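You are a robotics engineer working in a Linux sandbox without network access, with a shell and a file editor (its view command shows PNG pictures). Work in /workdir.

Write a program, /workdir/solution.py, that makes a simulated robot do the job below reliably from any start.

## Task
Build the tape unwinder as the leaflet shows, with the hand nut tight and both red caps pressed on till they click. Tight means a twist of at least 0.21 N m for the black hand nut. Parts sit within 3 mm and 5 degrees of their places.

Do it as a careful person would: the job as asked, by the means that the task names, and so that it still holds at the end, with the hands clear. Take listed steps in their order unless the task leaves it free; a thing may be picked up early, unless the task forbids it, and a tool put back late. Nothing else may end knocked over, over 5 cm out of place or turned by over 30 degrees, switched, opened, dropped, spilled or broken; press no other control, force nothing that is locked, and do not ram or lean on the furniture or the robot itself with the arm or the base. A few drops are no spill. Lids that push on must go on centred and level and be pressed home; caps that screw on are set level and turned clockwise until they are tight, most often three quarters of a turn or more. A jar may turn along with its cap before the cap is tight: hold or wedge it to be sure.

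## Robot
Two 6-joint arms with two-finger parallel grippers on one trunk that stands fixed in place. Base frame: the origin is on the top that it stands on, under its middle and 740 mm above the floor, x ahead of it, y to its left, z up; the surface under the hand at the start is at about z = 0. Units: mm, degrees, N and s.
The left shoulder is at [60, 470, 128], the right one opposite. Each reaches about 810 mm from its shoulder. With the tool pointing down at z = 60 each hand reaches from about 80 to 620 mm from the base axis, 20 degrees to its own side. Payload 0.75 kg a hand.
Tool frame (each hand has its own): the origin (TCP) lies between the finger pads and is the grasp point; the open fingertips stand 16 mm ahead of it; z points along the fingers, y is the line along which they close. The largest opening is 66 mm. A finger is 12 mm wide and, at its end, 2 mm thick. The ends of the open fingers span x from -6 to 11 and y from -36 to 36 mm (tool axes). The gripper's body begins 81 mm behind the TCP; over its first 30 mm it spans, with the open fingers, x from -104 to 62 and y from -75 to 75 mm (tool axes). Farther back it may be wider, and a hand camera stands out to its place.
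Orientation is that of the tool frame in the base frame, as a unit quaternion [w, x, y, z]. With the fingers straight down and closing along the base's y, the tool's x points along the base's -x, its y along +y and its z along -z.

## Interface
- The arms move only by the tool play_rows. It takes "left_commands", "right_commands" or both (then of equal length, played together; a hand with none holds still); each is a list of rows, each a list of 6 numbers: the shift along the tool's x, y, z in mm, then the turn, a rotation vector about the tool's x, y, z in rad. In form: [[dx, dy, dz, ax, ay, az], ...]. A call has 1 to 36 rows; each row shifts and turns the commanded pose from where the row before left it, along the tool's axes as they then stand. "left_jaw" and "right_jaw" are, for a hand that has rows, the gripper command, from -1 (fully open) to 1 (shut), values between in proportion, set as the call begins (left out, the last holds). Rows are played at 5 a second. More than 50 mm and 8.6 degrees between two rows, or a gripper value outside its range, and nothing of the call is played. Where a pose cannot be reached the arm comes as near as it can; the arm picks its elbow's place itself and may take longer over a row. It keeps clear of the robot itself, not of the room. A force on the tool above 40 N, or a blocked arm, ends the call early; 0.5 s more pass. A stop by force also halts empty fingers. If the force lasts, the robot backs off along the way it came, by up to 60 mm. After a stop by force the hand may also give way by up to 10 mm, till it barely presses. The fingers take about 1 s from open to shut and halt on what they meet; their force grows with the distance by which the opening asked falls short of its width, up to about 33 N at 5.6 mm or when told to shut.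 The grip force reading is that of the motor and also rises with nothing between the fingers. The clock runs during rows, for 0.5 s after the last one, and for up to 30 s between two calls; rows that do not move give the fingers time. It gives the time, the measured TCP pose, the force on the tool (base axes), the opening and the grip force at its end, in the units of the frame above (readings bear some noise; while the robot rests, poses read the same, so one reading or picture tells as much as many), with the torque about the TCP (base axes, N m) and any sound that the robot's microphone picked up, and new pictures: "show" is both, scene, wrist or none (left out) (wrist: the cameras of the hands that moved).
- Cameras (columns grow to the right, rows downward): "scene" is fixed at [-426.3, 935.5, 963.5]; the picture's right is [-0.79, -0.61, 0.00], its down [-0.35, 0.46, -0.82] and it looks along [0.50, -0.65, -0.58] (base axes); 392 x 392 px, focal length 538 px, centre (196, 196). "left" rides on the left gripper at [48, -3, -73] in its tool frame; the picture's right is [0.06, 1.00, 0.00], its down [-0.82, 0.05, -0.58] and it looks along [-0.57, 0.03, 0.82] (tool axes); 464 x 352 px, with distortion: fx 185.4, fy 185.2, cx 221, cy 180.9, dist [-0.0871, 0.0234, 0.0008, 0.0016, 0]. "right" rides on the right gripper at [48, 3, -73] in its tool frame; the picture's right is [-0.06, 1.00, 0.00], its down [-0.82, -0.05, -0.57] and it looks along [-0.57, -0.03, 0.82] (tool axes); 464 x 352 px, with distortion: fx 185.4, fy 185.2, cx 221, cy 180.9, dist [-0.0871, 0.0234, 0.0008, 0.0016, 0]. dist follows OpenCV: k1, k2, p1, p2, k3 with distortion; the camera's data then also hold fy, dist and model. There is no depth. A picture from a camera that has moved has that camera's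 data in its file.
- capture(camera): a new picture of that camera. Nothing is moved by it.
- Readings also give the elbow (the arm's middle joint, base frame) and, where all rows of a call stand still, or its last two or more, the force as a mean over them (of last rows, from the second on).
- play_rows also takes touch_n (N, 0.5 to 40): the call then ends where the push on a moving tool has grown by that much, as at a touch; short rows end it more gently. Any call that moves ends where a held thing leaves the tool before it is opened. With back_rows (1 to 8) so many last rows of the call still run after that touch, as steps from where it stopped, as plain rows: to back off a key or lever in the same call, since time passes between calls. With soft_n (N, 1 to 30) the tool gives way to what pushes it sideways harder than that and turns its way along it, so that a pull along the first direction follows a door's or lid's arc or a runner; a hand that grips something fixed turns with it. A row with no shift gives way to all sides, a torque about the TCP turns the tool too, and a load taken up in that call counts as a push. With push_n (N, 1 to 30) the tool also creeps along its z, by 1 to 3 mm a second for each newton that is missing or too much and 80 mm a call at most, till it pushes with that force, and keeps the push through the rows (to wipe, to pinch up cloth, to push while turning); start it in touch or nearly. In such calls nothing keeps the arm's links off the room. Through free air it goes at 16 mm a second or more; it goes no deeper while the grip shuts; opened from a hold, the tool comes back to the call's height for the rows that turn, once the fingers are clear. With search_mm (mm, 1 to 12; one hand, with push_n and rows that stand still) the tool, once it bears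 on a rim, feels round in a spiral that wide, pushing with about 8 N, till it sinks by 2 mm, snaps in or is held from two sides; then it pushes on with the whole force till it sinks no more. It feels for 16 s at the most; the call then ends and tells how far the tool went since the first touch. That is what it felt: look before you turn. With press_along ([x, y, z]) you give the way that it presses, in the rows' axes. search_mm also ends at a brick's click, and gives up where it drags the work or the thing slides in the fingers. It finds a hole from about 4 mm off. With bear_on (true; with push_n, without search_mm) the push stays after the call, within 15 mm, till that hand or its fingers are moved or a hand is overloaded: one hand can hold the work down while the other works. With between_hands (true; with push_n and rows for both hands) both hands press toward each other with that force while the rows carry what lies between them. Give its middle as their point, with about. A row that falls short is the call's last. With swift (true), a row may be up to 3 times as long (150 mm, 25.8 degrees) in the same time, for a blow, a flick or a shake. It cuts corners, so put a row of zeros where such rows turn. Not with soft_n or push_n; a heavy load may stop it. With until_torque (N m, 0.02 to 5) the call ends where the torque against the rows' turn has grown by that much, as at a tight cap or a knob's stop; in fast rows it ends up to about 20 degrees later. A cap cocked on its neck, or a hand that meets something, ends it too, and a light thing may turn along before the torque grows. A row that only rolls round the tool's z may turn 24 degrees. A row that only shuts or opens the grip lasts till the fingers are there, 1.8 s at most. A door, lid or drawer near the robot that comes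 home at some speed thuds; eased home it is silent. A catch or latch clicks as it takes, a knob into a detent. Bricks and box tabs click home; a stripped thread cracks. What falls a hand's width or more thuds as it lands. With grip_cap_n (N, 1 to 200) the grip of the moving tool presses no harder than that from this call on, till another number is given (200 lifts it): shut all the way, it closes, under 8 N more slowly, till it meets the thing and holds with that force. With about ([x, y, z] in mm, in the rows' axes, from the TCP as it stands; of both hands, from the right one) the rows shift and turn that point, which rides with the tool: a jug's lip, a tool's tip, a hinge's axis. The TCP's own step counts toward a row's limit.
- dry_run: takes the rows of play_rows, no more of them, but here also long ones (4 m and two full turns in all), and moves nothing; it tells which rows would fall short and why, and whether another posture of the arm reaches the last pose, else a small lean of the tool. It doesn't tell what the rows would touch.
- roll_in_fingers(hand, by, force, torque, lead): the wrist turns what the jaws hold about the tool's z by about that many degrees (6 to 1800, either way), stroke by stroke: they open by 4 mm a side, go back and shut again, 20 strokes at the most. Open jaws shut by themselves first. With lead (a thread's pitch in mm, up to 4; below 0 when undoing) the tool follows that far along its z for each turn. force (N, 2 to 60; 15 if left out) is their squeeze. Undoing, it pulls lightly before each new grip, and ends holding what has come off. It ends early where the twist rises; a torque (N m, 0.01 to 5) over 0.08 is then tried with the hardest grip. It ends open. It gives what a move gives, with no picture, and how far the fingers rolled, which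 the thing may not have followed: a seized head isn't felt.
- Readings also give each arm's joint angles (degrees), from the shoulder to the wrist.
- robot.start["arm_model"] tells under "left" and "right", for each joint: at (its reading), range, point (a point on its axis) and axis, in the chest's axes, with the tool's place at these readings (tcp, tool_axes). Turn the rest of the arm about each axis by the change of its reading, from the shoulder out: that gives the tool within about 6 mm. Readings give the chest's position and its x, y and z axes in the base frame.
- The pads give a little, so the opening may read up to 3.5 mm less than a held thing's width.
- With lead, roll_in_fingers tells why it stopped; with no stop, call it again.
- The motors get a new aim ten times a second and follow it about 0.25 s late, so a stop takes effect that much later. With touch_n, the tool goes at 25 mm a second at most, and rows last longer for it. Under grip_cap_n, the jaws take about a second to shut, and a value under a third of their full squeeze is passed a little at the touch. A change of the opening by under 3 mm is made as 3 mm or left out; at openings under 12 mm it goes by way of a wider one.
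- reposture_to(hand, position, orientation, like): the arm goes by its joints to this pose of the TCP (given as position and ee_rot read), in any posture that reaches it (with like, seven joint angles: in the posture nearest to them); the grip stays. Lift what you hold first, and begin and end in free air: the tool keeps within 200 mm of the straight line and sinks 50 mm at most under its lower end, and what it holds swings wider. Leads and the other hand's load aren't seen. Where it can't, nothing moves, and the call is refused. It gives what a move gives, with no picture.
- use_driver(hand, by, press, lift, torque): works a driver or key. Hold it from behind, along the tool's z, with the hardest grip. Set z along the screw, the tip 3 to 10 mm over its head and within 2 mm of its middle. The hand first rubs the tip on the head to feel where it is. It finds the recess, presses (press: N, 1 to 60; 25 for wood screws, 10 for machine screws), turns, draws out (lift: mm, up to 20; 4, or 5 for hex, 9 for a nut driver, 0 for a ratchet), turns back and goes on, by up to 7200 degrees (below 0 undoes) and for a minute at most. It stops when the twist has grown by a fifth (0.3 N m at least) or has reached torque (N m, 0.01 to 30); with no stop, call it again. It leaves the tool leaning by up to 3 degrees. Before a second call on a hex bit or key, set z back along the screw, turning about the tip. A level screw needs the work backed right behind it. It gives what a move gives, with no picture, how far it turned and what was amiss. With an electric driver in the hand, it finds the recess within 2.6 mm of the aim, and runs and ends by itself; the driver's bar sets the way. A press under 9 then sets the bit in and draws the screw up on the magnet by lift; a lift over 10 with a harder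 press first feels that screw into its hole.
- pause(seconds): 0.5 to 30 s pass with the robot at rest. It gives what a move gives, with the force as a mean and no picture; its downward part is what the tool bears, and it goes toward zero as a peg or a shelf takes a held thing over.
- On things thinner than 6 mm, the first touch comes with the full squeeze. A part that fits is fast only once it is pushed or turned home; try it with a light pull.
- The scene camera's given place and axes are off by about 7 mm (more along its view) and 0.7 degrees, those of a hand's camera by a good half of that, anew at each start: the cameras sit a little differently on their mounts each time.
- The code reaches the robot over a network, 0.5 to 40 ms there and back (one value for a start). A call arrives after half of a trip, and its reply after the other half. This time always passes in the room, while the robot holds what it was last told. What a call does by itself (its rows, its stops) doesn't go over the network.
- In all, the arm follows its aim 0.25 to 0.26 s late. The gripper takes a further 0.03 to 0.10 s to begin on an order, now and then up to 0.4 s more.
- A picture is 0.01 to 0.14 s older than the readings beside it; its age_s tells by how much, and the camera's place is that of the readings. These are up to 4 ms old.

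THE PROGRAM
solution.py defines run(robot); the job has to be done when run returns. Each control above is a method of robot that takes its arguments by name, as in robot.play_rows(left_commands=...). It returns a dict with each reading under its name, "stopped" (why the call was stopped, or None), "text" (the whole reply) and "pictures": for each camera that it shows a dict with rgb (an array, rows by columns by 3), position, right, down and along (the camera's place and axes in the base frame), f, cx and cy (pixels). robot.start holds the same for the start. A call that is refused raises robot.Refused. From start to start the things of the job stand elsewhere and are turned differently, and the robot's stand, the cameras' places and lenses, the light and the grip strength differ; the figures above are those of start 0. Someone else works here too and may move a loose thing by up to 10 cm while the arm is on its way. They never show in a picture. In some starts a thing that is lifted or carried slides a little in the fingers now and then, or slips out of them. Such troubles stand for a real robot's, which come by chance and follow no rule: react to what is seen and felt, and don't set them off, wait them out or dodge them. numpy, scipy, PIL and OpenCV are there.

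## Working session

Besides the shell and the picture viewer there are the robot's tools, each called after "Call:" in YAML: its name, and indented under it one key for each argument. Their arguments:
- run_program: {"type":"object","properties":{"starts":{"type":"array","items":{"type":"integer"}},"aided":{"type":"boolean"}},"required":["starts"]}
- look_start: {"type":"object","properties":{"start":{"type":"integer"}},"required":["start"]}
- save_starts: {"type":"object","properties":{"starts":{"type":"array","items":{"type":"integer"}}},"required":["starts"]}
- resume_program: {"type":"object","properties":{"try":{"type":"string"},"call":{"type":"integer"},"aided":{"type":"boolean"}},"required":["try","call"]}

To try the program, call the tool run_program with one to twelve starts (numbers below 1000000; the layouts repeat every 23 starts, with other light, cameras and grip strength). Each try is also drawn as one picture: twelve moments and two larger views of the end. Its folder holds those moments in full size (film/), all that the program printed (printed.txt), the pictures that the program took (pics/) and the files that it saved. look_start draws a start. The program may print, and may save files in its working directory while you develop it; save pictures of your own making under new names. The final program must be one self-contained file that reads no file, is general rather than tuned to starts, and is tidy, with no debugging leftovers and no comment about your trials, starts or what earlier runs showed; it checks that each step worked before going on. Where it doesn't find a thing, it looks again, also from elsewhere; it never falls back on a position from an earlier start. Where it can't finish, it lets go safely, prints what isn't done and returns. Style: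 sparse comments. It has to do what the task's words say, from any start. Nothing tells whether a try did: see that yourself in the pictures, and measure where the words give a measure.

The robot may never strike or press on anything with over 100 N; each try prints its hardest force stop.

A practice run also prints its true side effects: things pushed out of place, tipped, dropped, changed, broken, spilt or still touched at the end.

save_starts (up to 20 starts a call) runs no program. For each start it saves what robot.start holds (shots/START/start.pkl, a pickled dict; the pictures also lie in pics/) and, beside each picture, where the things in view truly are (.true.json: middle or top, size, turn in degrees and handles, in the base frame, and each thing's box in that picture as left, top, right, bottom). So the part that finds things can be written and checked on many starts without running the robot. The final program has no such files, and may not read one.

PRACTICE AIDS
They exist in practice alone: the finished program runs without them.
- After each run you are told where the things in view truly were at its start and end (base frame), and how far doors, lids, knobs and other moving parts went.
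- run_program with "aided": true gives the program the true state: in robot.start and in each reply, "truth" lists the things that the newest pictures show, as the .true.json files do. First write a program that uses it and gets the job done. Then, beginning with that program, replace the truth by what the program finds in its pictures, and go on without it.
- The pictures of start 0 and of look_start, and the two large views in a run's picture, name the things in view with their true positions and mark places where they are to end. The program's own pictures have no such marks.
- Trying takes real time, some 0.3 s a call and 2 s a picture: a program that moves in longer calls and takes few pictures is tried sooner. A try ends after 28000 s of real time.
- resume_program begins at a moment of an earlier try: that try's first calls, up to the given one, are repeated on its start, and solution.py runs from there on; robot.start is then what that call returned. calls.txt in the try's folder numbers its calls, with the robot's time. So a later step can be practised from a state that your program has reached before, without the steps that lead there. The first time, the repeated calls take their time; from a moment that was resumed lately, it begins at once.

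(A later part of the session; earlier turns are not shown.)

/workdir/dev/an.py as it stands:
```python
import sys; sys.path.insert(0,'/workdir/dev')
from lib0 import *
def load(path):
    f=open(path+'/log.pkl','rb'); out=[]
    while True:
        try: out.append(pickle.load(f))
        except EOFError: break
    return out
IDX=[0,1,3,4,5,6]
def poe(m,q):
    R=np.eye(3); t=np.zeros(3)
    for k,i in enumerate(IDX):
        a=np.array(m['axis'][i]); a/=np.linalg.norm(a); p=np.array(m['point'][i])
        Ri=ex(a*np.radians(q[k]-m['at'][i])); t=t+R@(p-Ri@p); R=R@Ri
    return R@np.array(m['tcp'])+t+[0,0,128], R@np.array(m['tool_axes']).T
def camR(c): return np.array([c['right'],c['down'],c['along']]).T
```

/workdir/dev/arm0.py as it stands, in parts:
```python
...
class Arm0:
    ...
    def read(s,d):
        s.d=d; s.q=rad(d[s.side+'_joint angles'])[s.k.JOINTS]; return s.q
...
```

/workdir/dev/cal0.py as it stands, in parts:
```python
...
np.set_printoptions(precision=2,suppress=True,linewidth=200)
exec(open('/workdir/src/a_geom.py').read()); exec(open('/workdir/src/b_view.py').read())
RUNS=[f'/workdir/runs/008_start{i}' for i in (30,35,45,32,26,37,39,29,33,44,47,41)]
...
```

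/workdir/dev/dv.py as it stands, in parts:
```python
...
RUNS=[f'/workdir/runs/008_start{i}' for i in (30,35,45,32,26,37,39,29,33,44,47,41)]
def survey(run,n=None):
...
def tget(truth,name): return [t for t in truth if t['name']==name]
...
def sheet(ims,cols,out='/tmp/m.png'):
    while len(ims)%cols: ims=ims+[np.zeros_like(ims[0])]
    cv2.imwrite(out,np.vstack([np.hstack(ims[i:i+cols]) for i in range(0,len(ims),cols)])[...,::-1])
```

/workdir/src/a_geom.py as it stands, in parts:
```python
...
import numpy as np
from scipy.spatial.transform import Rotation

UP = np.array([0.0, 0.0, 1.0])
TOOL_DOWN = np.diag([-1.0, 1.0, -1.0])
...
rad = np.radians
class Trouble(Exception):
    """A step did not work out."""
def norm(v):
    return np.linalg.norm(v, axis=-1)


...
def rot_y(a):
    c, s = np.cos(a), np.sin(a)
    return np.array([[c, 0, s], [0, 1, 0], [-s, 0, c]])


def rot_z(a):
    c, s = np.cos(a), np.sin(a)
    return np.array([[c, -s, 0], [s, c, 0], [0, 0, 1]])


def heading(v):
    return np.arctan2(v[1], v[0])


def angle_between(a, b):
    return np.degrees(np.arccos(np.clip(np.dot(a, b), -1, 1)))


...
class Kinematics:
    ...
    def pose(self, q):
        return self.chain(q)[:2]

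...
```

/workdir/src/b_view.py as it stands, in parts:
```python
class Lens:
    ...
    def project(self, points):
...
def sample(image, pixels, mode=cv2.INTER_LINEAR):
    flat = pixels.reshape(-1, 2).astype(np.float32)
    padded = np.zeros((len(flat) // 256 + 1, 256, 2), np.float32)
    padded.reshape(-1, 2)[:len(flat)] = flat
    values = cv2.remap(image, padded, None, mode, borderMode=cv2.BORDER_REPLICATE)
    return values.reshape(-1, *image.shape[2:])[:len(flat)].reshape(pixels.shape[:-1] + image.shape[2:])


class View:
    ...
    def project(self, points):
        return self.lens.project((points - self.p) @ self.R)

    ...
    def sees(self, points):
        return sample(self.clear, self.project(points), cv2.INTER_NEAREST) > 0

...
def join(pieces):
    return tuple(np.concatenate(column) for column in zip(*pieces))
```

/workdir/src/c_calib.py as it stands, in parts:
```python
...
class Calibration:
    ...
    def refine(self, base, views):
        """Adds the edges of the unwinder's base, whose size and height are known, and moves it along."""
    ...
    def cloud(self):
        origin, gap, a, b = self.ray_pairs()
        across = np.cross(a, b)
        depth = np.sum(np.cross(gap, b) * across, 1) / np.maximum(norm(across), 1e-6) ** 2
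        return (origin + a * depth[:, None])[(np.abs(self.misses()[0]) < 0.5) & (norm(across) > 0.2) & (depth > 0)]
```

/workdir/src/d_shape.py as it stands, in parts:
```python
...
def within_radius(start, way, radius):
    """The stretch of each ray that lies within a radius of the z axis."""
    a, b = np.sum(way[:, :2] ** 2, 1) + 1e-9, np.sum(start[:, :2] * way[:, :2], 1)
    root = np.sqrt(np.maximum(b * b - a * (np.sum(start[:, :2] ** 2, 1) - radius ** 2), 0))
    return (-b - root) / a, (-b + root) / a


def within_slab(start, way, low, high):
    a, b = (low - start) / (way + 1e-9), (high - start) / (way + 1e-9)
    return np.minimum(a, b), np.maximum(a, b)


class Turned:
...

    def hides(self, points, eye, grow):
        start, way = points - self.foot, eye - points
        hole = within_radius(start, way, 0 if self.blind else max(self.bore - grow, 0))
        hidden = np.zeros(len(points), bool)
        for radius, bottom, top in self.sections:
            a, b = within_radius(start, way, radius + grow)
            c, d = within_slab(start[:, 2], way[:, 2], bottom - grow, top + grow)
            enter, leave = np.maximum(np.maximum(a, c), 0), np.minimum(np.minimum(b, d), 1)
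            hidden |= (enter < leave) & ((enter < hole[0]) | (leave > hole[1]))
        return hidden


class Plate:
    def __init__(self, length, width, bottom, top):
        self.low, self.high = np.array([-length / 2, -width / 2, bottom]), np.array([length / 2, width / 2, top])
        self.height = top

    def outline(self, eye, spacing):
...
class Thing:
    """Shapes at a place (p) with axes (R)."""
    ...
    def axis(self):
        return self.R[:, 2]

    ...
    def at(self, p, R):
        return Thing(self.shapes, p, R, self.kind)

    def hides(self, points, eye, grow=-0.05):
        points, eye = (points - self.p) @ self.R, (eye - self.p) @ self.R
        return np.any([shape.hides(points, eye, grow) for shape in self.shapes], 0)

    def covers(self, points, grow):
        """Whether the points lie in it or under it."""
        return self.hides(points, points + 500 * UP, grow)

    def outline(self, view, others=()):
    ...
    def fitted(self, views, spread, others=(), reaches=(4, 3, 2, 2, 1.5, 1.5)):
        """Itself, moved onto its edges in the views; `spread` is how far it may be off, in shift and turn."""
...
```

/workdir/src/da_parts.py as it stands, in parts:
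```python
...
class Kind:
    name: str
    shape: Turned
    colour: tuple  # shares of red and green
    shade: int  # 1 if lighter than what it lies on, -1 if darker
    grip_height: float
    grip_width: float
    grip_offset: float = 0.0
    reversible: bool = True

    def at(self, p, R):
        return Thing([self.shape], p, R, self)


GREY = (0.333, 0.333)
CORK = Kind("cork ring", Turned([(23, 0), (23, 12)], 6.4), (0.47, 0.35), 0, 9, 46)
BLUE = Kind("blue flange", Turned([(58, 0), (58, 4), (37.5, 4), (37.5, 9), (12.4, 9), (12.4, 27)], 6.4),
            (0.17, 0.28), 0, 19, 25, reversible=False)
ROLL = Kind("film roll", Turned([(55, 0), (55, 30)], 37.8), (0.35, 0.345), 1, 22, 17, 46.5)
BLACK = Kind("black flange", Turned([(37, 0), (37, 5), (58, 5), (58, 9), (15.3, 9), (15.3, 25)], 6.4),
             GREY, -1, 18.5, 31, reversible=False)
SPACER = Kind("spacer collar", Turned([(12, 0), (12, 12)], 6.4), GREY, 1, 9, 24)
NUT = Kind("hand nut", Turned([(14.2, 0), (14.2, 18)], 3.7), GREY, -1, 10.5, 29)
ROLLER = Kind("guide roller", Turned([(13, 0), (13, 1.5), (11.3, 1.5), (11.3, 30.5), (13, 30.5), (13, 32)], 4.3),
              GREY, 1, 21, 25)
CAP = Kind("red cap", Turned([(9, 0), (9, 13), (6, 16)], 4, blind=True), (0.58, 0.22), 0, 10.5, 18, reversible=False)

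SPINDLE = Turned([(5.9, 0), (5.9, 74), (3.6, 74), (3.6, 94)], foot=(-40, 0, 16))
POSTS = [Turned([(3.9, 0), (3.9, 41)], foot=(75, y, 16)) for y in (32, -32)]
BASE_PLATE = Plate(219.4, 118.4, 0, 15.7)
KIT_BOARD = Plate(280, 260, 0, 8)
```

View /tmp/m.png

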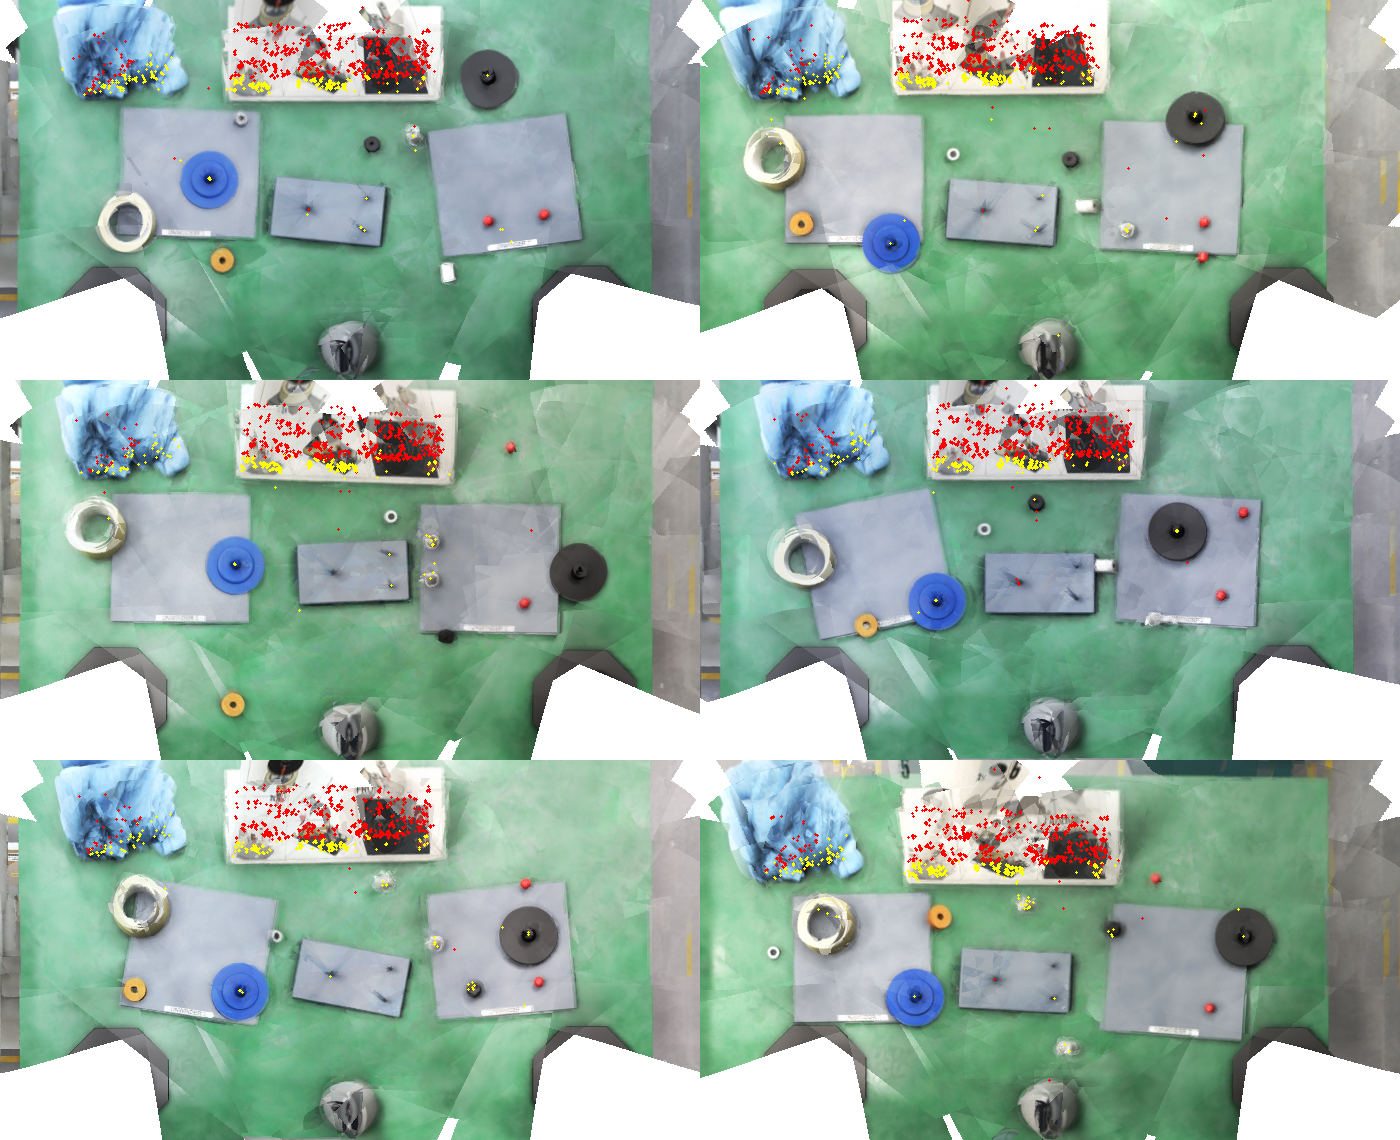

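```bash
cd /workdir && python3 - <<'E'
import re
s=open('src/d_shape.py').read()
s=s.replace('''    def hides(self, points, eye, grow):
        start, way = points - self.foot, eye - points
        hole = within_radius(start, way, 0 if self.blind else max(self.bore - grow, 0))
        hidden = np.zeros(len(points), bool)
''','''    def first_hit(self, start, way, grow):
        """How far along each ray it is met; 1 if it is not."""
        start, hit = start - self.foot, np.ones(len(start))
        hole = within_radius(start, way, 0 if self.blind else max(self.bore - grow, 0))
''')
s=s.replace('''            hidden |= (enter < leave) & ((enter < hole[0]) | (leave > hole[1]))
        return hidden
''','''            met = (enter < leave) & ((enter < hole[0]) | (leave > hole[1]))
            hit[met] = np.minimum(hit, enter)[met]
        return hit
''')
s=s.replace('''    def hides(self, points, eye, grow):
        enter, leave = within_slab(points, eye - points, self.low - grow, self.high + grow)
        return np.maximum(enter.max(1), 0) < np.minimum(leave.min(1), 1)
''','''    def first_hit(self, start, way, grow):
        enter, leave = within_slab(start, way, self.low - grow, self.high + grow)
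        enter = np.maximum(enter.max(1), 0)
        return np.where(enter < np.minimum(leave.min(1), 1), enter, 1)
''')
s=s.replace("        self.height = top\n","        self.radius, self.height = norm(self.high), top\n")
s=s.replace('''    def hides(self, points, eye, grow=-0.05):
        points, eye = (points - self.p) @ self.R, (eye - self.p) @ self.R
        return np.any([shape.hides(points, eye, grow) for shape in self.shapes], 0)

    def covers(self, points, grow):
        """Whether the points lie in it or under it."""
        return self.hides(points, points + 500 * UP, grow)
''','''    def first_hit(self, start, end, grow):
        start, way = (start - self.p) @ self.R, (end - start) @ self.R
        return np.min([shape.first_hit(start, way, grow) for shape in self.shapes], 0)

    def hides(self, points, eye, grow=-0.05):
        return self.first_hit(points, eye, grow) < 1
''')
open('src/d_shape.py','w').write(s)
s=open('src/da_parts.py').read()
s=s.replace("    grip_height: float\n","    level: float  # the height at which it shows best from above\n    grip_height: float\n")
s=s.replace("(0.47, 0.35), 0, 9, 46)","(0.47, 0.35), 0, 10, 9, 45)").replace("(0.17, 0.28), 0, 19, 25","(0.17, 0.28), 0, 10, 19, 25").replace("(0.35, 0.345), 1, 22, 17","(0.35, 0.345), 1, 28, 23, 17")
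s=s.replace("GREY, -1, 18.5, 31","GREY, -1, 10, 18.5, 31").replace("GREY, 1, 9, 24)","GREY, 1, 10, 9, 23)").replace("GREY, -1, 10.5, 29)","GREY, -1, 16, 10.5, 28)").replace("GREY, 1, 21, 25)","GREY, 1, 28, 21, 23)").replace("(0.58, 0.22), 0, 10.5, 18","(0.58, 0.22), 0, 16, 10.5, 17")
open('src/da_parts.py','w').write(s)
E
cat > src/f_find.py <<'E'


CELL = 2.0
GRID = np.stack(np.meshgrid(np.arange(-60, 700, CELL), np.arange(-700, 700, CELL), [0.0], indexing="ij"), -1)[:, :, 0]


def cells(points):
    index = np.clip(np.round((points - GRID[0, 0])[..., :2] / CELL).astype(int), 0, np.array(GRID.shape[:2]) - 1)
    return index[..., 0], index[..., 1]


def offsets_within(reach):
    steps = np.arange(-int(reach / CELL), int(reach / CELL) + 1) * CELL
    return np.stack(np.meshgrid(steps, steps, indexing="ij"), -1)


def disc(radius):
    return (norm(offsets_within(radius)) <= radius + 0.9).astype(np.uint8)


def grown(mask, radius):
    return cv2.distanceTransform((~mask).astype(np.uint8), cv2.DIST_L2, 5) * CELL <= radius


def correlate(values, window):
    return cv2.filter2D(values.astype(np.float32), -1, window.astype(np.float32), borderType=cv2.BORDER_CONSTANT)


class Relief:
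    """The height of what stands on the bench, as a map over the grid."""

    def __init__(self, things, floor=0.0):
        self.height, self.widened = np.zeros(GRID.shape[:2], np.float32) + floor, {}
        for thing in things:
            near = norm((GRID - thing.middle)[..., :2]) < thing.shapes[0].radius + 20
            top = 400 * (1 - thing.first_hit(GRID[near] + 400 * UP, GRID[near], 0))
            self.height[near] = np.maximum(self.height[near], top)

    def clearance(self, points, margin):
        """How far the points stay above everything within a margin of them."""
        if margin not in self.widened:
            self.widened[margin] = cv2.dilate(self.height, disc(margin))
        return np.min(points[..., 2] - self.widened[margin][cells(points)], -1)


class Mosaic:
    """What most views see on a surface of a given height, as a map over the grid."""

    def __init__(self, views, height):
        points = GRID + np.multiply.outer(height, UP)
        layers = np.full((len(views) + 1,) + GRID.shape, 255, np.uint8)
        count = np.zeros(GRID.shape[:2], int)
        for view, layer in zip(views, layers):
            near = np.nonzero(norm(points - view.p) < 420)
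            pixels = view.project(points[near])
            clear = sample(view.clear, pixels, cv2.INTER_NEAREST) > 0
            seen = tuple(index[clear] for index in near)
            layer[seen] = sample(view.rgb, pixels[clear])
            count[seen] += 1
        layers.sort(0)
        middles = np.stack([np.maximum(count - 1, 0) // 2, count // 2])[..., None]
        self.colour = np.take_along_axis(layers, middles, 0).mean(0).astype(np.float32)
        self.seen = count > 0
        self.lightness = np.log(self.colour.mean(2) + 5)
        self.shares = (self.colour[..., :2] + 1) / (self.colour.sum(2, keepdims=True) + 3)
        self.green = np.clip((self.shares[..., 1] - 0.36) / 0.04, 0, 1)

    def mean(self, feature, window):
        """Around each cell, the mean of a feature over the seen cells of a window."""
        total, share = (correlate(x, window / window.sum()) for x in (feature * self.seen, self.seen))
        return np.where(share > 0.4, total / np.maximum(share, 0.4), np.nan)

    def bench_top(self):
        green = ~grown(self.green < 0.5, 15)
        _, labels, sizes, _ = cv2.connectedComponentsWithStats(grown(green, 40).astype(np.uint8))
        if len(sizes) < 2:
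            raise Trouble("the bench is not in view")
        largest = green & (labels == 1 + sizes[1:, cv2.CC_STAT_AREA].argmax())
        hull = cv2.convexHull(cv2.findNonZero(largest.astype(np.uint8)))
        return grown(cv2.fillConvexPoly(np.zeros(green.shape, np.uint8), hull, 1) > 0, 10)

    def rectangle(self, plate, free):
        """The likeliest place and turn of a grey plate on the green bench."""
        grey, best = (1 - 2 * self.green) * self.seen * free, []
        for yaw in rad(np.arange(0, 180, 3)):
            beyond = np.max(np.abs(offsets_within(plate.radius + 10) @ rot_z(yaw)[:2, :2]) - plate.high[:2], -1)
            inside, outside = (beyond < -1) & (beyond > -13), (beyond > 1) & (beyond < 7)
            worth = correlate(grey, inside / inside.sum() - outside / outside.sum())
            best.append((worth.max(), GRID.reshape(-1, 3)[worth.argmax()], rot_z(yaw)))
        return max(best, key=lambda entry: entry[0])[1:]

    def candidates(self, kind, free, count):
        """The places that look most like a part of this kind."""
        radius, offsets = kind.shape.radius, offsets_within(kind.shape.radius + 10)
        distance = norm(offsets)
        face = (distance < radius - 1) & (distance >= kind.shape.bore * (not kind.shape.blind))
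        around = (distance > radius + 3) & (distance < radius + 10)
        likeness = np.exp(-0.5 * (norm(self.shares - kind.colour) / (0.04 if kind.shade else 0.07)) ** 2)
        feature = likeness * (0.15 if kind.shade else 1) + kind.shade * self.lightness
        worth = self.mean(feature, face) - self.mean(feature, around)
        if kind is SPACER:
            # Bare steel may be as light as anything, so its two rims count as well.
            slope = cv2.Sobel(self.lightness, -1, 0, 1) + 1j * cv2.Sobel(self.lightness, -1, 1, 0)
            lie = slope ** 2 / (np.abs(slope) ** 2 + 0.15 ** 2)
            rims = (np.abs(distance - radius) < 1.5) | (np.abs(distance - kind.shape.bore) < 1.5)
            window = rims * np.exp(2j * np.arctan2(offsets[..., 1], offsets[..., 0])) / rims.sum()
            worth = worth / 2 + correlate(lie.real, window.real) + correlate(lie.imag, window.imag)
        worth = np.nan_to_num(worth * (self.mean(likeness, face) > 0.25)) * free
        places = []
        while len(places) < count and worth.max() > 0.1:
            places.append(GRID.reshape(-1, 3)[worth.argmax()])
            worth[norm(GRID - places[-1]) < radius + 4] = 0
        return places


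def views_of(point, views, count):
    return sorted((view for view in views if view.sees(point[None])[0]), key=lambda view: norm(view.p - point))[:count]


def best_of(things, views, others=()):
    return max(((thing.score(views, others), thing) for thing in things), key=lambda entry: entry[0])


def resolve(kind, spot, views, others, content=1.0, guesses=()):
    """Tries the ways in which a part can stand, lean or lie on a spot; returns the best score and pose."""
    radius, height = kind.shape.radius, kind.shape.height
    tilts = [0, 9, 18, 30] if radius > 30 else [0, 20, 45, 70, 90] + ([] if kind.reversible else [110, 180])
    tried = [(1.0, guess) for guess in guesses]
    for tilt in rad(tilts):
        rise = radius * np.sin(tilt) + height / 2 * abs(np.cos(tilt))
        count = 1 if np.sin(tilt) < 0.1 else 6 if tilt < 0.5 else 12
        for yaw in np.linspace(0, 2 * np.pi, count, endpoint=False):
            R = rot_z(yaw) @ rot_y(tilt)
            guess = kind.at(spot + UP * rise - R[:, 2] * height / 2, R)
            part = guess.fitted(views[:3], [4, 4, 4, 0.2, 0.2, 0.2], others, (7, 5, 4, 3))
            tried.append((part.score(views[:3], others), part))
        if max(score for score, _ in tried[len(guesses):]) > content:
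            break
    tried.sort(key=lambda entry: -entry[0])
    score, part = best_of([part.fitted(views, [3, 3, 3, 0.2, 0.2, 0.2], others, (4, 3, 2, 2, 1.5))
                           for _, part in tried[:5]], views, others)
    return score, part.flipped() if kind.reversible and part.axis[2] < 0 else part


class Bench:
    """What stands where: the base with the parts already on it, kit boards, loose parts and clutter."""

    def __init__(self, calibration):
        views = calibration.views
        mosaic = Mosaic(views, 12.0)
        self.top, self.loose, self.boards = mosaic.bench_top(), [], []
        self.base = Thing([BASE_PLATE, SPINDLE, *POSTS], np.zeros(3), np.eye(3))
        self.find_base(views)
        calibration.refine(self.base, views_of(self.base.middle, views, 24))
        self.cloud, self.clutter = calibration.cloud(), np.zeros(self.top.shape, np.float32)
        for _ in range(2):
            p, R = mosaic.rectangle(KIT_BOARD, self.top & (Relief(self.fixtures()).height == 0))
            board = Thing([KIT_BOARD], p, R).fitted(views_of(p, views, 12), [5, 5, 0.01, 1e-4, 1e-4, 0.05])
            if board.score(views_of(p, views, 12)) > 0.25:
                self.boards.append(board)

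    def fixtures(self):
        return [self.base] + self.boards

    def others(self, part=None):
        return [self.base] + [other for other in self.loose if other is not part]

    def relief(self, without=None):
        return Relief(self.boards + self.others(without), self.clutter)

    def find_base(self, views):
        p, R = Mosaic(views, 14.0).rectangle(BASE_PLATE, self.top)
        near = views_of(p, views, 12)
        ways_round = [self.base.at(p, R @ rot_z(a)).fitted(near, [6, 6, 0.01, 1e-4, 1e-4, 0.05], (), (8, 6, 4, 3, 2, 2))
                      for a in (0, np.pi)]
        score, base = best_of(ways_round, near)
        if score < 0.35:
            raise Trouble("the unwinder's base is not to be seen")
        self.base = base

    def take_stock(self, kinds, views):
        """Finds the large parts, takes what else is large for clutter, and finds the small parts."""
        self.loose, self.clutter = [], 0 * self.clutter
        self.search([kind for kind in kinds if kind.shape.radius > 30], views)
        unknown = (Mosaic(views, 6.0).green < 0.5) & self.top & ~grown(self.relief().height > 0, 10)
        unknown = grown(~grown(~unknown, 27), 31) & unknown
        self.clutter[unknown] = 30
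        tall = self.cloud[unknown[cells(self.cloud)] & (self.cloud[:, 2] > 30)]
        if len(tall) > 10:
            tall = tall[cKDTree(tall).query(tall, 5)[0][:, -1] < 20]
        if len(tall) > 10:
            distance, nearest = cKDTree(tall[:, :2]).query(GRID[unknown][:, :2], 3)
            heights = np.median(tall[nearest, 2], 1) + 10 + distance[:, 0] / 2
            self.clutter[unknown] = np.where(distance[:, 0] < 150, heights, 30)
        self.search([kind for kind in kinds if kind.shape.radius <= 30], views)

    def search(self, kinds, views, within=True):
        """Adds the parts of these kinds that the views show, the clearest first."""
        ground = cv2.morphologyEx(Relief(self.fixtures()).height, cv2.MORPH_OPEN, disc(16))
        free = self.top & within & (self.clutter == 0) & ~grown(Relief(self.loose).height > 0, 4)
        mosaics = {level: Mosaic(views, ground + level) for level in {kind.level for kind in kinds}}
        found, wanted = [], list(kinds)
        for kind in dict.fromkeys(kinds):
            for place in mosaics[kind.level].candidates(kind, free, 3 + kinds.count(kind)):
                spot = place + UP * ground[cells(place)]
                near = views_of(spot, views, 6)
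                if len(near) > 1:
                    found.append(resolve(kind, spot, near, self.others(), 0.6))
        for score, part in sorted(found, key=lambda entry: -entry[0]):
            if score > 0.3 and part.kind in wanted and not self.taken(part):
                self.loose.append(part)
                wanted.remove(part.kind)
        return found

    def taken(self, part):
        """Whether something that is already known stands in its place."""
        middle = part.middle[None]
        return (self.base.hides(middle, middle + UP, 1.0)[0]
                or any(norm(other.middle - part.middle) < 14 for other in self.loose))
E
python3 - <<'E'
s=open('/workdir/src/a_geom.py').read()
s=s.replace("from scipy.spatial.transform","from scipy.spatial import cKDTree\nfrom scipy.spatial.transform")
open('/workdir/src/a_geom.py','w').write(s)
s=open('/workdir/src/d_shape.py').read()
s=s.replace('''    def first_hit(self, start, end, grow):''','''    def flipped(self):
        return self.at(self.p + self.axis * self.shapes[0].height, self.R @ TOOL_DOWN)

    def first_hit(self, start, end, grow):''')
open('/workdir/src/d_shape.py','w').write(s)
E
cat > dev/t_find.py <<'E'
exec(open('/workdir/dev/dv.py').read())
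NAMES={CORK:'cork brake ring',BLUE:'blue flange',ROLL:'film roll',BLACK:'black flange',SPACER:'spacer collar',NUT:'black hand nut',ROLLER:'guide roller',CAP:'post cap'}
ALL=[CORK,BLUE,ROLL,BLACK,SPACER,NUT,ROLLER,ROLLER,CAP,CAP]
_s=Bench.search
FOUND=[]
def search(self,*a,**k):
    f=_s(self,*a,**k); FOUND.extend(f); return f
Bench.search=search
for run in RUNS[int(sys.argv[1]):int(sys.argv[2])]:
    S,V,C,truth=survey(run); t0=time.time(); FOUND.clear()
    B=Bench(C); t1=time.time(); B.take_stock(ALL,V)
    b=tget(truth,'unwinder base')[0]
    print(run[-10:],'base',(B.base.p-b['centre'])[:2],round((np.degrees(heading(B.base.R[:,0]))-b['yaw']+180)%360-180,1),round(B.base.score(views_of(B.base.p,V,12)),2),'boards',[(round(min(norm((x.p-t['centre'])[:2]) for t in truth if 'board' in t['name']),1),round(x.score(views_of(x.p,V,12)),2)) for x in B.boards],'t',round(t1-t0),round(time.time()-t1))
    out=[]
    for kind in NAMES:
        o=''
        for sc,part in FOUND:
            if part.kind is not kind: continue
            t=min(tget(truth,NAMES[kind]),key=lambda t:norm(part.middle-t['centre'])); d=norm(part.middle-t['centre'])
            if part in B.loose: o+=f" {sc:.2f}"+(f'(e{d:.0f}!)' if d>7 else '')+(f"[{angle_between(part.axis,UP):.0f}/{t['tilt']}]" if abs(angle_between(part.axis,UP)-min(t['tilt'],180-t['tilt']))>4 or t['tilt']>5 else '')
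        fs=[sc for sc,part in FOUND if part.kind is kind and part not in B.loose and not any(p.kind is kind and norm(p.middle-part.middle)<14 for p in B.loose)]
        n=sum(p.kind is kind for p in B.loose)
        out.append(f"{kind.name.split()[0] if kind.name[:3] not in ('red','han','gui') else kind.name.split()[1]}{o}{' MISSING' if n<ALL.count(kind) else ''} f{max(fs+[0]):.2f}")
    print('   ',' | '.join(out))
    pickle.dump((B.top,B.clutter,B.cloud,(B.base.p,B.base.R),[(x.p,x.R) for x in B.boards],[(x.kind.name,x.p,x.R) for x in B.loose]),open(run+'/bench.pkl','wb'))
E
export OMP_NUM_THREADS=1 OPENBLAS_NUM_THREADS=1; (python3 dev/t_find.py 0 6 > /tmp/a.txt 2>&1 &  python3 dev/t_find.py 6 12 > /tmp/b.txt 2>&1; wait); cat /tmp/a.txt /tmp/b.txt
```

```text
/workdir/src/f_find.py:22: RuntimeWarning: overflow encountered in multiply
  return cv2.distanceTransform((~mask).astype(np.uint8), cv2.DIST_L2, 5) * CELL <= radius
08_start30 base [1.39 1.3 ] 0.4 0.64 boards [(np.float64(1.1), np.float64(0.54))] t 4 23
    cork 0.74 f0.11 | blue MISSING f0.14 | film MISSING f0.18 | black 0.75 f0.20 | spacer MISSING f0.31 | nut 0.69 f0.42 | roller 0.69 0.43[87/90] f0.31 | cap 0.63 0.68 f0.00
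08_start35 base [-0.2   2.57] 0.7 0.63 boards [(np.float64(4.4), np.float64(0.55)), (np.float64(4.9), np.float64(0.49))] t 4 26
    cork 0.67 f0.00 | blue 0.68[8/8] f0.16 | film 0.72[6/7] f0.24 | black 0.36[5/11] f0.18 | spacer 0.73 f0.30 | nut 0.71 f0.49 | roller 0.30(e231!)[53/90] 0.30(e233!)[51/90] f0.29 | cap 0.32[99/90] 0.63 f0.00
08_start45 base [-2.57 -1.59] -0.5 0.65 boards [(np.float64(2.7), np.float64(0.51)), (np.float64(5.9), np.float64(0.47))] t 4 21
    cork 0.74 f0.00 | blue 0.70 f0.16 | film 0.75[6/6] f0.15 | black 0.74 f0.18 | spacer 0.74 f0.45 | nut 0.50[49/49] f0.26 | roller 0.69 0.73 f0.35 | cap 0.66 0.61 f0.00
08_start32 base [ 2.45 -3.14] -0.0 0.65 boards [(np.float64(5.4), np.float64(0.46)), (np.float64(4.6), np.float64(0.6))] t 4 23
    cork 0.66 f0.16 | blue 0.67 f0.15 | film 0.78 f0.18 | black 0.77 f0.21 | spacer 0.65[12/0] f0.25 | nut 0.69 f0.42 | roller 0.49[89/90] 0.30(e170!)[49/90] f0.25 | cap 0.69 0.73 f0.00
08_start26 base [ 1.52 -0.75] 0.5 0.63 boards [(np.float64(2.4), np.float64(0.49)), (np.float64(1.8), np.float64(0.42))] t 3 27
    cork 0.68 f0.20 | blue 0.75 f0.19 | film 0.79 f0.17 | black 0.47 f0.27 | spacer 0.45[8/26] f0.33 | nut 0.66 f0.37 | roller 0.68 MISSING f0.23 | cap 0.66 0.61 f0.00
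08_start37 base [1.54 0.41] 0.1 0.62 boards [(np.float64(1.4), np.float64(0.44)), (np.float64(392.4), np.float64(0.27))] t 4 26
    cork 0.71[11/12] f0.20 | blue 0.68 f0.00 | film MISSING f0.28 | black 0.60 f0.18 | spacer 0.40(e855!)[77/0] f0.23 | nut 0.50[11/0] f0.41 | roller 0.67 0.68 f0.26 | cap 0.56 0.54 f0.00
Traceback (most recent call last):
  File "/workdir/dev/t_find.py", line 11, in <module>
    B=Bench(C); t1=time.time(); B.take_stock(ALL,V)
  File "/workdir/src/f_find.py", line 153, in __init__
    self.find_base(views)
    ~~~~~~~~~~~~~~^^^^^^^
  File "/workdir/src/f_find.py", line 178, in find_base
    raise Trouble("the unwinder's base is not to be seen")
Trouble: the unwinder's base is not to be seen
```

```bash
cd /workdir && cat > /tmp/t14.py <<'E'
exec(open('/workdir/dev/dv.py').read())
ims=[]
for run in [RUNS[i] for i in map(int,sys.argv[1:])]:
    S,V,C,truth=survey(run)
    M=Mosaic(V,12.); im=M.colour.astype(np.uint8)
    top=M.bench_top(); im[~top]//=3
    im[(~grown(M.green<0.5,15))]=(0,200,0)
    if os.path.exists(run+'/bench.pkl'):
        cl=pickle.load(open(run+'/bench.pkl','rb'))[1]; im[cl>0]=np.stack([np.clip(cl,0,255),0*cl,255-np.clip(cl,0,255)],-1)[cl>0]
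    ims.append(im[::-1,::-1])
sheet(ims,2)
E
python3 /tmp/t14.py 0 1 3 4 5 6
```

```text
(no output)
```

View /tmp/m.png

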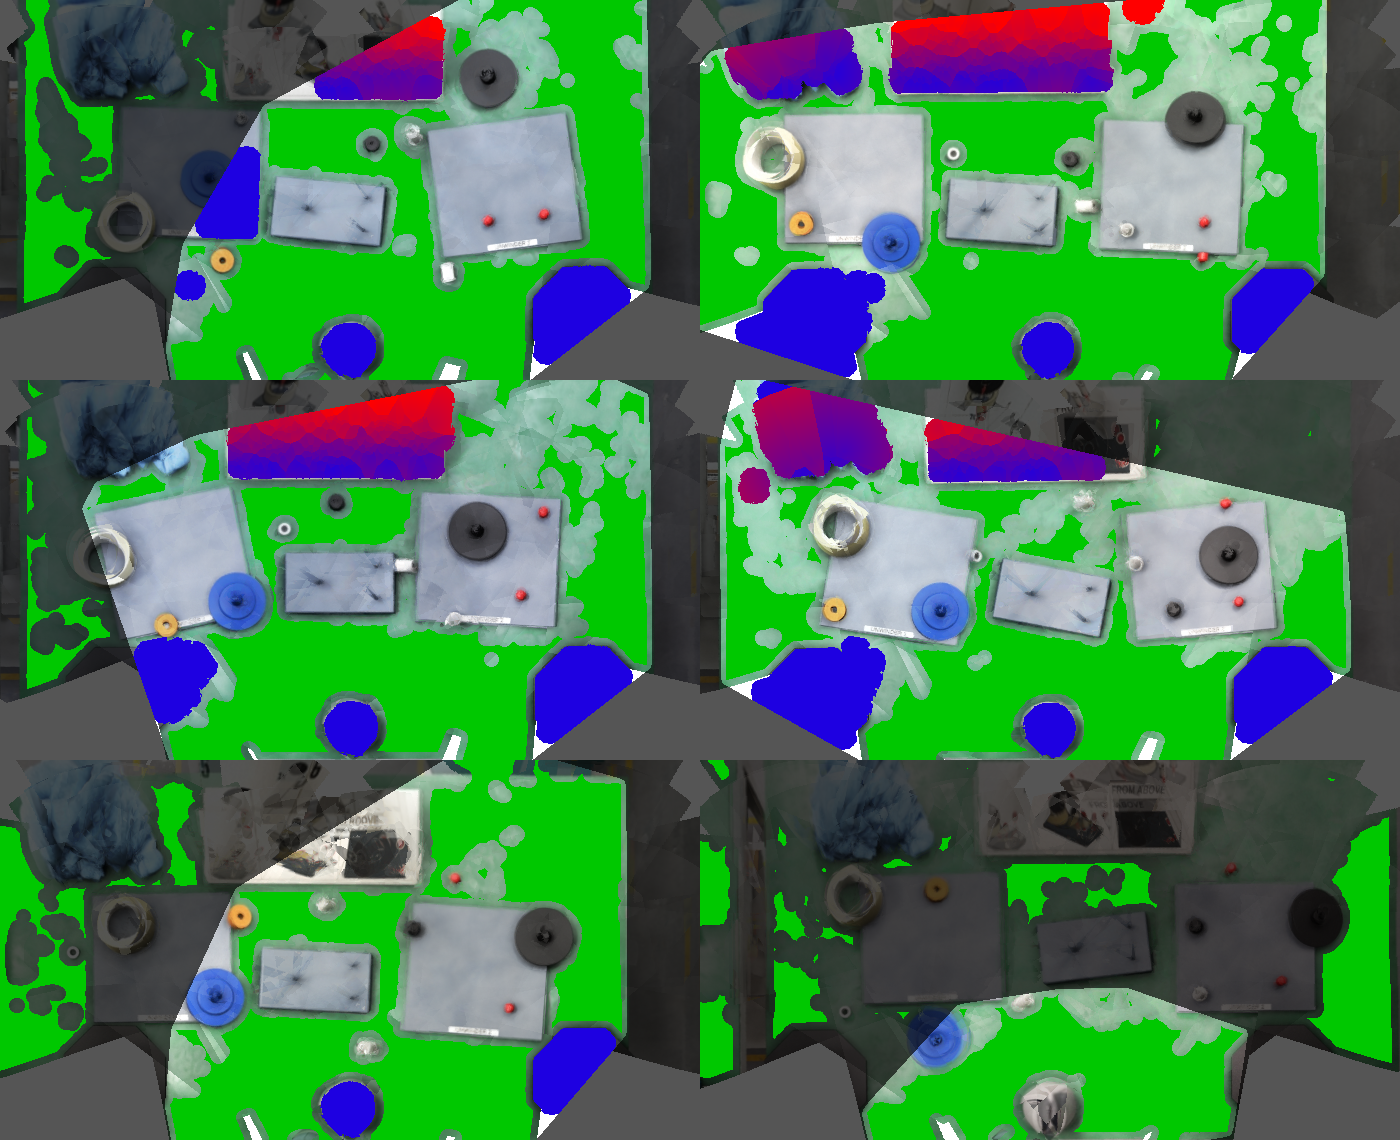

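```bash
cd /workdir && cat > /tmp/t15.py <<'E'
exec(open('/workdir/dev/dv.py').read())
ims=[]
for run in RUNS:
    S,V,C,truth=survey(run)
    M=Mosaic(V,6.); c=M.colour; f=(c[...,1]-np.maximum(c[...,0],c[...,2]))/(c.sum(2)+3)
    f2=M.shares[...,1]
    bs=[t for t in truth if 'board' in t['name']]
    m=np.zeros(f.shape,bool)
    for t in bs: m|=norm((GRID-t['centre'])[...,:2])<100
    tb=(GRID[...,0]>100)&(GRID[...,0]<150)&(np.abs(GRID[...,1])<330)
    lf=(GRID[...,0]>520)&(GRID[...,0]<600)&(np.abs(GRID[...,1])<100)
    print(run[-8:],'board',np.percentile(f[m],[50,90,99])*100,np.percentile(f2[m],[50,90])*100,'table',np.percentile(f[tb],[10,20,50])*100,'leaf',np.percentile(f[lf],[50,90,99])*100,np.percentile(f2[lf],[50,90,99])*100)
    ims.append(cv2.resize(np.stack([np.clip((f-0.0)/0.03,0,1)*255]*3,-1).astype(np.uint8)[::-1,::-1],None,fx=.6,fy=.6))
sheet(ims,3)
E
python3 /tmp/t15.py
```

```text
_start30 board [-3.28 -2.59 -2.18] [32.91 33.04] table [5.14 6.86 8.7 ] leaf [-0.54  0.12  0.45] [33.38 33.73 36.02]
_start35 board [-0.69 -0.34 -0.17] [33.33 33.62] table [ 8.23  9.58 11.75] leaf [-0.43  0.91  1.64] [33.86 34.46 35.19]
_start45 board [-1.2  -0.73 -0.36] [33.22 33.33] table [ 6.61  7.92 10.56] leaf [-0.44  0.36  1.06] [33.65 34.2  36.42]
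_start32 board [-3.36 -2.56 -0.09] [32.69 32.93] table [3.54 5.53 7.98] leaf [-0.94 -0.16  0.08] [33.22 33.48 35.62]
_start26 board [-1.85 -1.28 -0.9 ] [33.03 33.28] table [ 5.74  7.15 10.41] leaf [-0.83  0.27  0.68] [33.47 33.86 36.38]
_start37 board [-1.11 -0.75  0.  ] [33.33 33.47] table [ 7.09  9.38 12.16] leaf [-0.39  0.34  1.23] [33.76 34.08 34.57]
_start39 board [-1.27 -0.88 -0.68] [32.73 32.96] table [-23.49   5.1    9.67] leaf [-1.66 -1.01  0.  ] [33.26 33.95 35.48]
_start29 board [-3.32 -2.27 -0.46] [32.8  32.99] table [4.35 6.03 8.42] leaf [-0.74  0.    0.2 ] [33.31 33.53 34.25]
_start33 board [-0.55 -0.11  0.21] [33.4  33.72] table [ 1.03  9.88 12.94] leaf [-0.87  0.33  1.33] [33.97 34.36 34.85]
_start44 board [-2.42 -1.64 -0.26] [32.99 33.19] table [3.95 6.8  9.58] leaf [0.   0.44 0.89] [33.66 34.29 35.97]
_start47 board [-1.03 -0.7   0.  ] [33.33 33.47] table [ 8.13  9.57 11.74] leaf [-0.08  0.76  1.8 ] [33.91 34.36 35.19]
_start41 board [-1.61 -0.74 -0.43] [32.91 33.18] table [3.79 5.37 7.93] leaf [-0.68 -0.11  0.51] [33.29 33.72 35.22]
```

View /tmp/m.png

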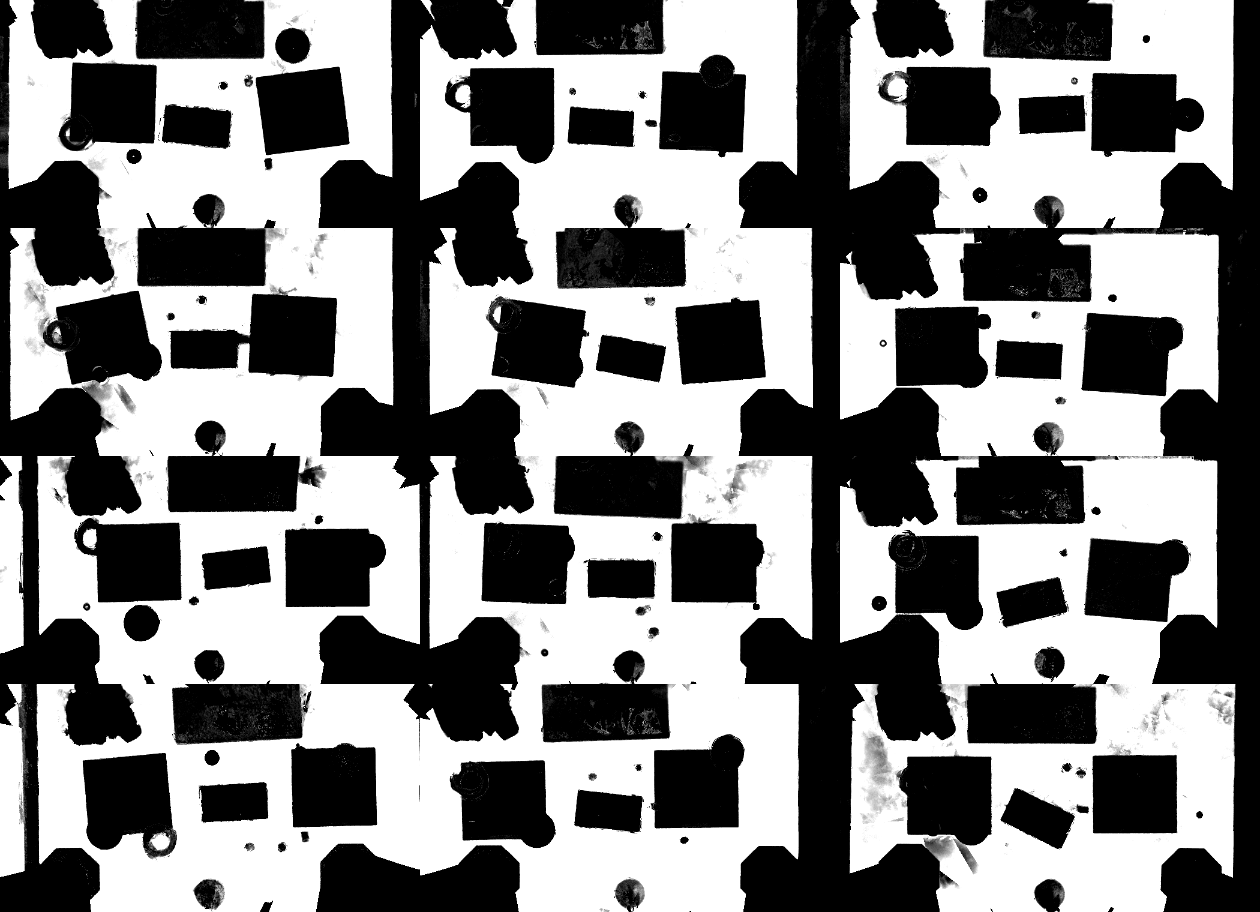

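```bash
cd /workdir && python3 - <<'E'
s=open('src/f_find.py').read()
s=s.replace('''        self.green = np.clip((self.shares[..., 1] - 0.36) / 0.04, 0, 1)
''','''        red, green, blue = np.take_along_axis(layers, count[None, ..., None] // 3, 0)[0].transpose(2, 0, 1) + 1.0
        self.green = np.clip(40 * (green - np.maximum(red, blue)) / (red + green + blue), 0, 1)
''')
s=s.replace('''        green = ~grown(self.green < 0.5, 15)
        _, labels, sizes, _ = cv2.connectedComponentsWithStats(grown(green, 40).astype(np.uint8))
        if len(sizes) < 2:
            raise Trouble("the bench is not in view")
        largest = green & (labels == 1 + sizes[1:, cv2.CC_STAT_AREA].argmax())
        hull = cv2.convexHull(cv2.findNonZero(largest.astype(np.uint8)))
''','''        green = ~grown(self.green < 0.9, 15)
        if not green.any():
            raise Trouble("the bench is not in view")
        hull = cv2.convexHull(cv2.findNonZero(green.astype(np.uint8)))
''')
s=s.replace("cv2.DIST_L2, 5) * CELL <= radius","cv2.DIST_L2, 5) <= radius / CELL")
open('src/f_find.py','w').write(s)
s=open('dev/t_find.py').read()
s=s.replace("[(round(min(norm((x.p-t['centre'])[:2]) for t in truth if 'board' in t['name']),1),round(x.score(views_of(x.p,V,12)),2)) for x in B.boards]","np.array([(min(norm((x.p-t['centre'])[:2]) for t in truth if 'board' in t['name']),x.score(views_of(x.p,V,12))) for x in B.boards]).ravel()")
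open('dev/t_find.py','w').write(s)
E
cat > dev/par.sh <<'E'
export OMP_NUM_THREADS=1 OPENBLAS_NUM_THREADS=1
python3 $1 0 6 > /tmp/a.txt 2>&1 &
python3 $1 6 12 > /tmp/b.txt 2>&1; wait; cat /tmp/a.txt /tmp/b.txt
E
bash dev/par.sh dev/t_find.py
```

```text
08_start30 base [1.38 1.3 ] 0.4 0.64 boards [0.95 0.55 2.52 0.6 ] t 4 26
    cork 0.74 f0.11 | blue 0.68 f0.17 | film 0.78[8/8] f0.20 | black 0.75 f0.20 | spacer 0.71 f0.31 | nut 0.70 f0.41 | roller 0.69 0.43[87/90] f0.28 | cap 0.63 0.68 f0.00
08_start35 base [-0.18  2.57] 0.7 0.63 boards [4.96 0.55 3.   0.49] t 4 28
    cork 0.67 f0.31 | blue 0.68[8/8] f0.16 | film 0.72[6/7] f0.24 | black 0.36[5/11] f0.18 | spacer 0.73 f0.30 | nut 0.71 f0.50 | roller 0.31(e232!)[53/90] MISSING f0.21 | cap 0.31[100/90] 0.63 f0.00
08_start45 base [-2.57 -1.59] -0.5 0.65 boards [6.84 0.47 3.19 0.51] t 4 28
    cork 0.74 f0.27 | blue 0.70 f0.17 | film 0.75[6/6] f0.15 | black 0.74 f0.18 | spacer 0.74 f0.21 | nut 0.47[47/49] f0.34 | roller 0.69 0.73 f0.24 | cap 0.66 0.61 f0.26
08_start32 base [ 2.45 -3.11] -0.0 0.65 boards [4.57 0.6  2.69 0.54] t 4 26
    cork 0.66 f0.16 | blue 0.67 f0.17 | film 0.78 f0.18 | black 0.77 f0.21 | spacer 0.65[12/0] f0.25 | nut 0.69 f0.42 | roller 0.49[89/90] MISSING f0.29 | cap 0.69 0.73 f0.00
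08_start26 base [ 1.53 -0.75] 0.5 0.63 boards [1.8  0.42 1.1  0.48] t 4 30
    cork 0.68 f0.18 | blue 0.75 f0.19 | film 0.79 f0.25 | black 0.47 f0.20 | spacer 0.45[8/26] f0.29 | nut 0.66 f0.31 | roller 0.68 MISSING f0.24 | cap 0.67 0.62 f0.20
08_start37 base [1.54 0.4 ] 0.1 0.62 boards [3.19 0.4  2.53 0.44] t 4 28
    cork 0.71[11/12] f0.25 | blue 0.68 f0.15 | film 0.74 f0.15 | black 0.60 f0.18 | spacer 0.61[18/0] f0.23 | nut 0.57 f0.43 | roller 0.67 0.68 f0.23 | cap 0.56 0.55 f0.00
08_start39 base [2.63 3.32] 0.8 0.65 boards [2.79 0.46 6.47 0.5 ] t 4 30
    cork 0.72 f0.27 | blue 0.66 f0.16 | film 0.76[7/7] f0.23 | black 0.67(e8!)[12/13] f0.19 | spacer 0.57 f0.21 | nut 0.33(e177!)[69/0] f0.24 | roller 0.67 MISSING f0.25 | cap 0.50 0.62(e7!) f0.19
Traceback (most recent call last):
  File "/workdir/dev/t_find.py", line 11, in <module>
    B=Bench(C); t1=time.time(); B.take_stock(ALL,V)
  File "/workdir/src/f_find.py", line 152, in __init__
    self.find_base(views)
    ~~~~~~~~~~~~~~^^^^^^^
  File "/workdir/src/f_find.py", line 177, in find_base
    raise Trouble("the unwinder's base is not to be seen")
Trouble: the unwinder's base is not to be seen
```

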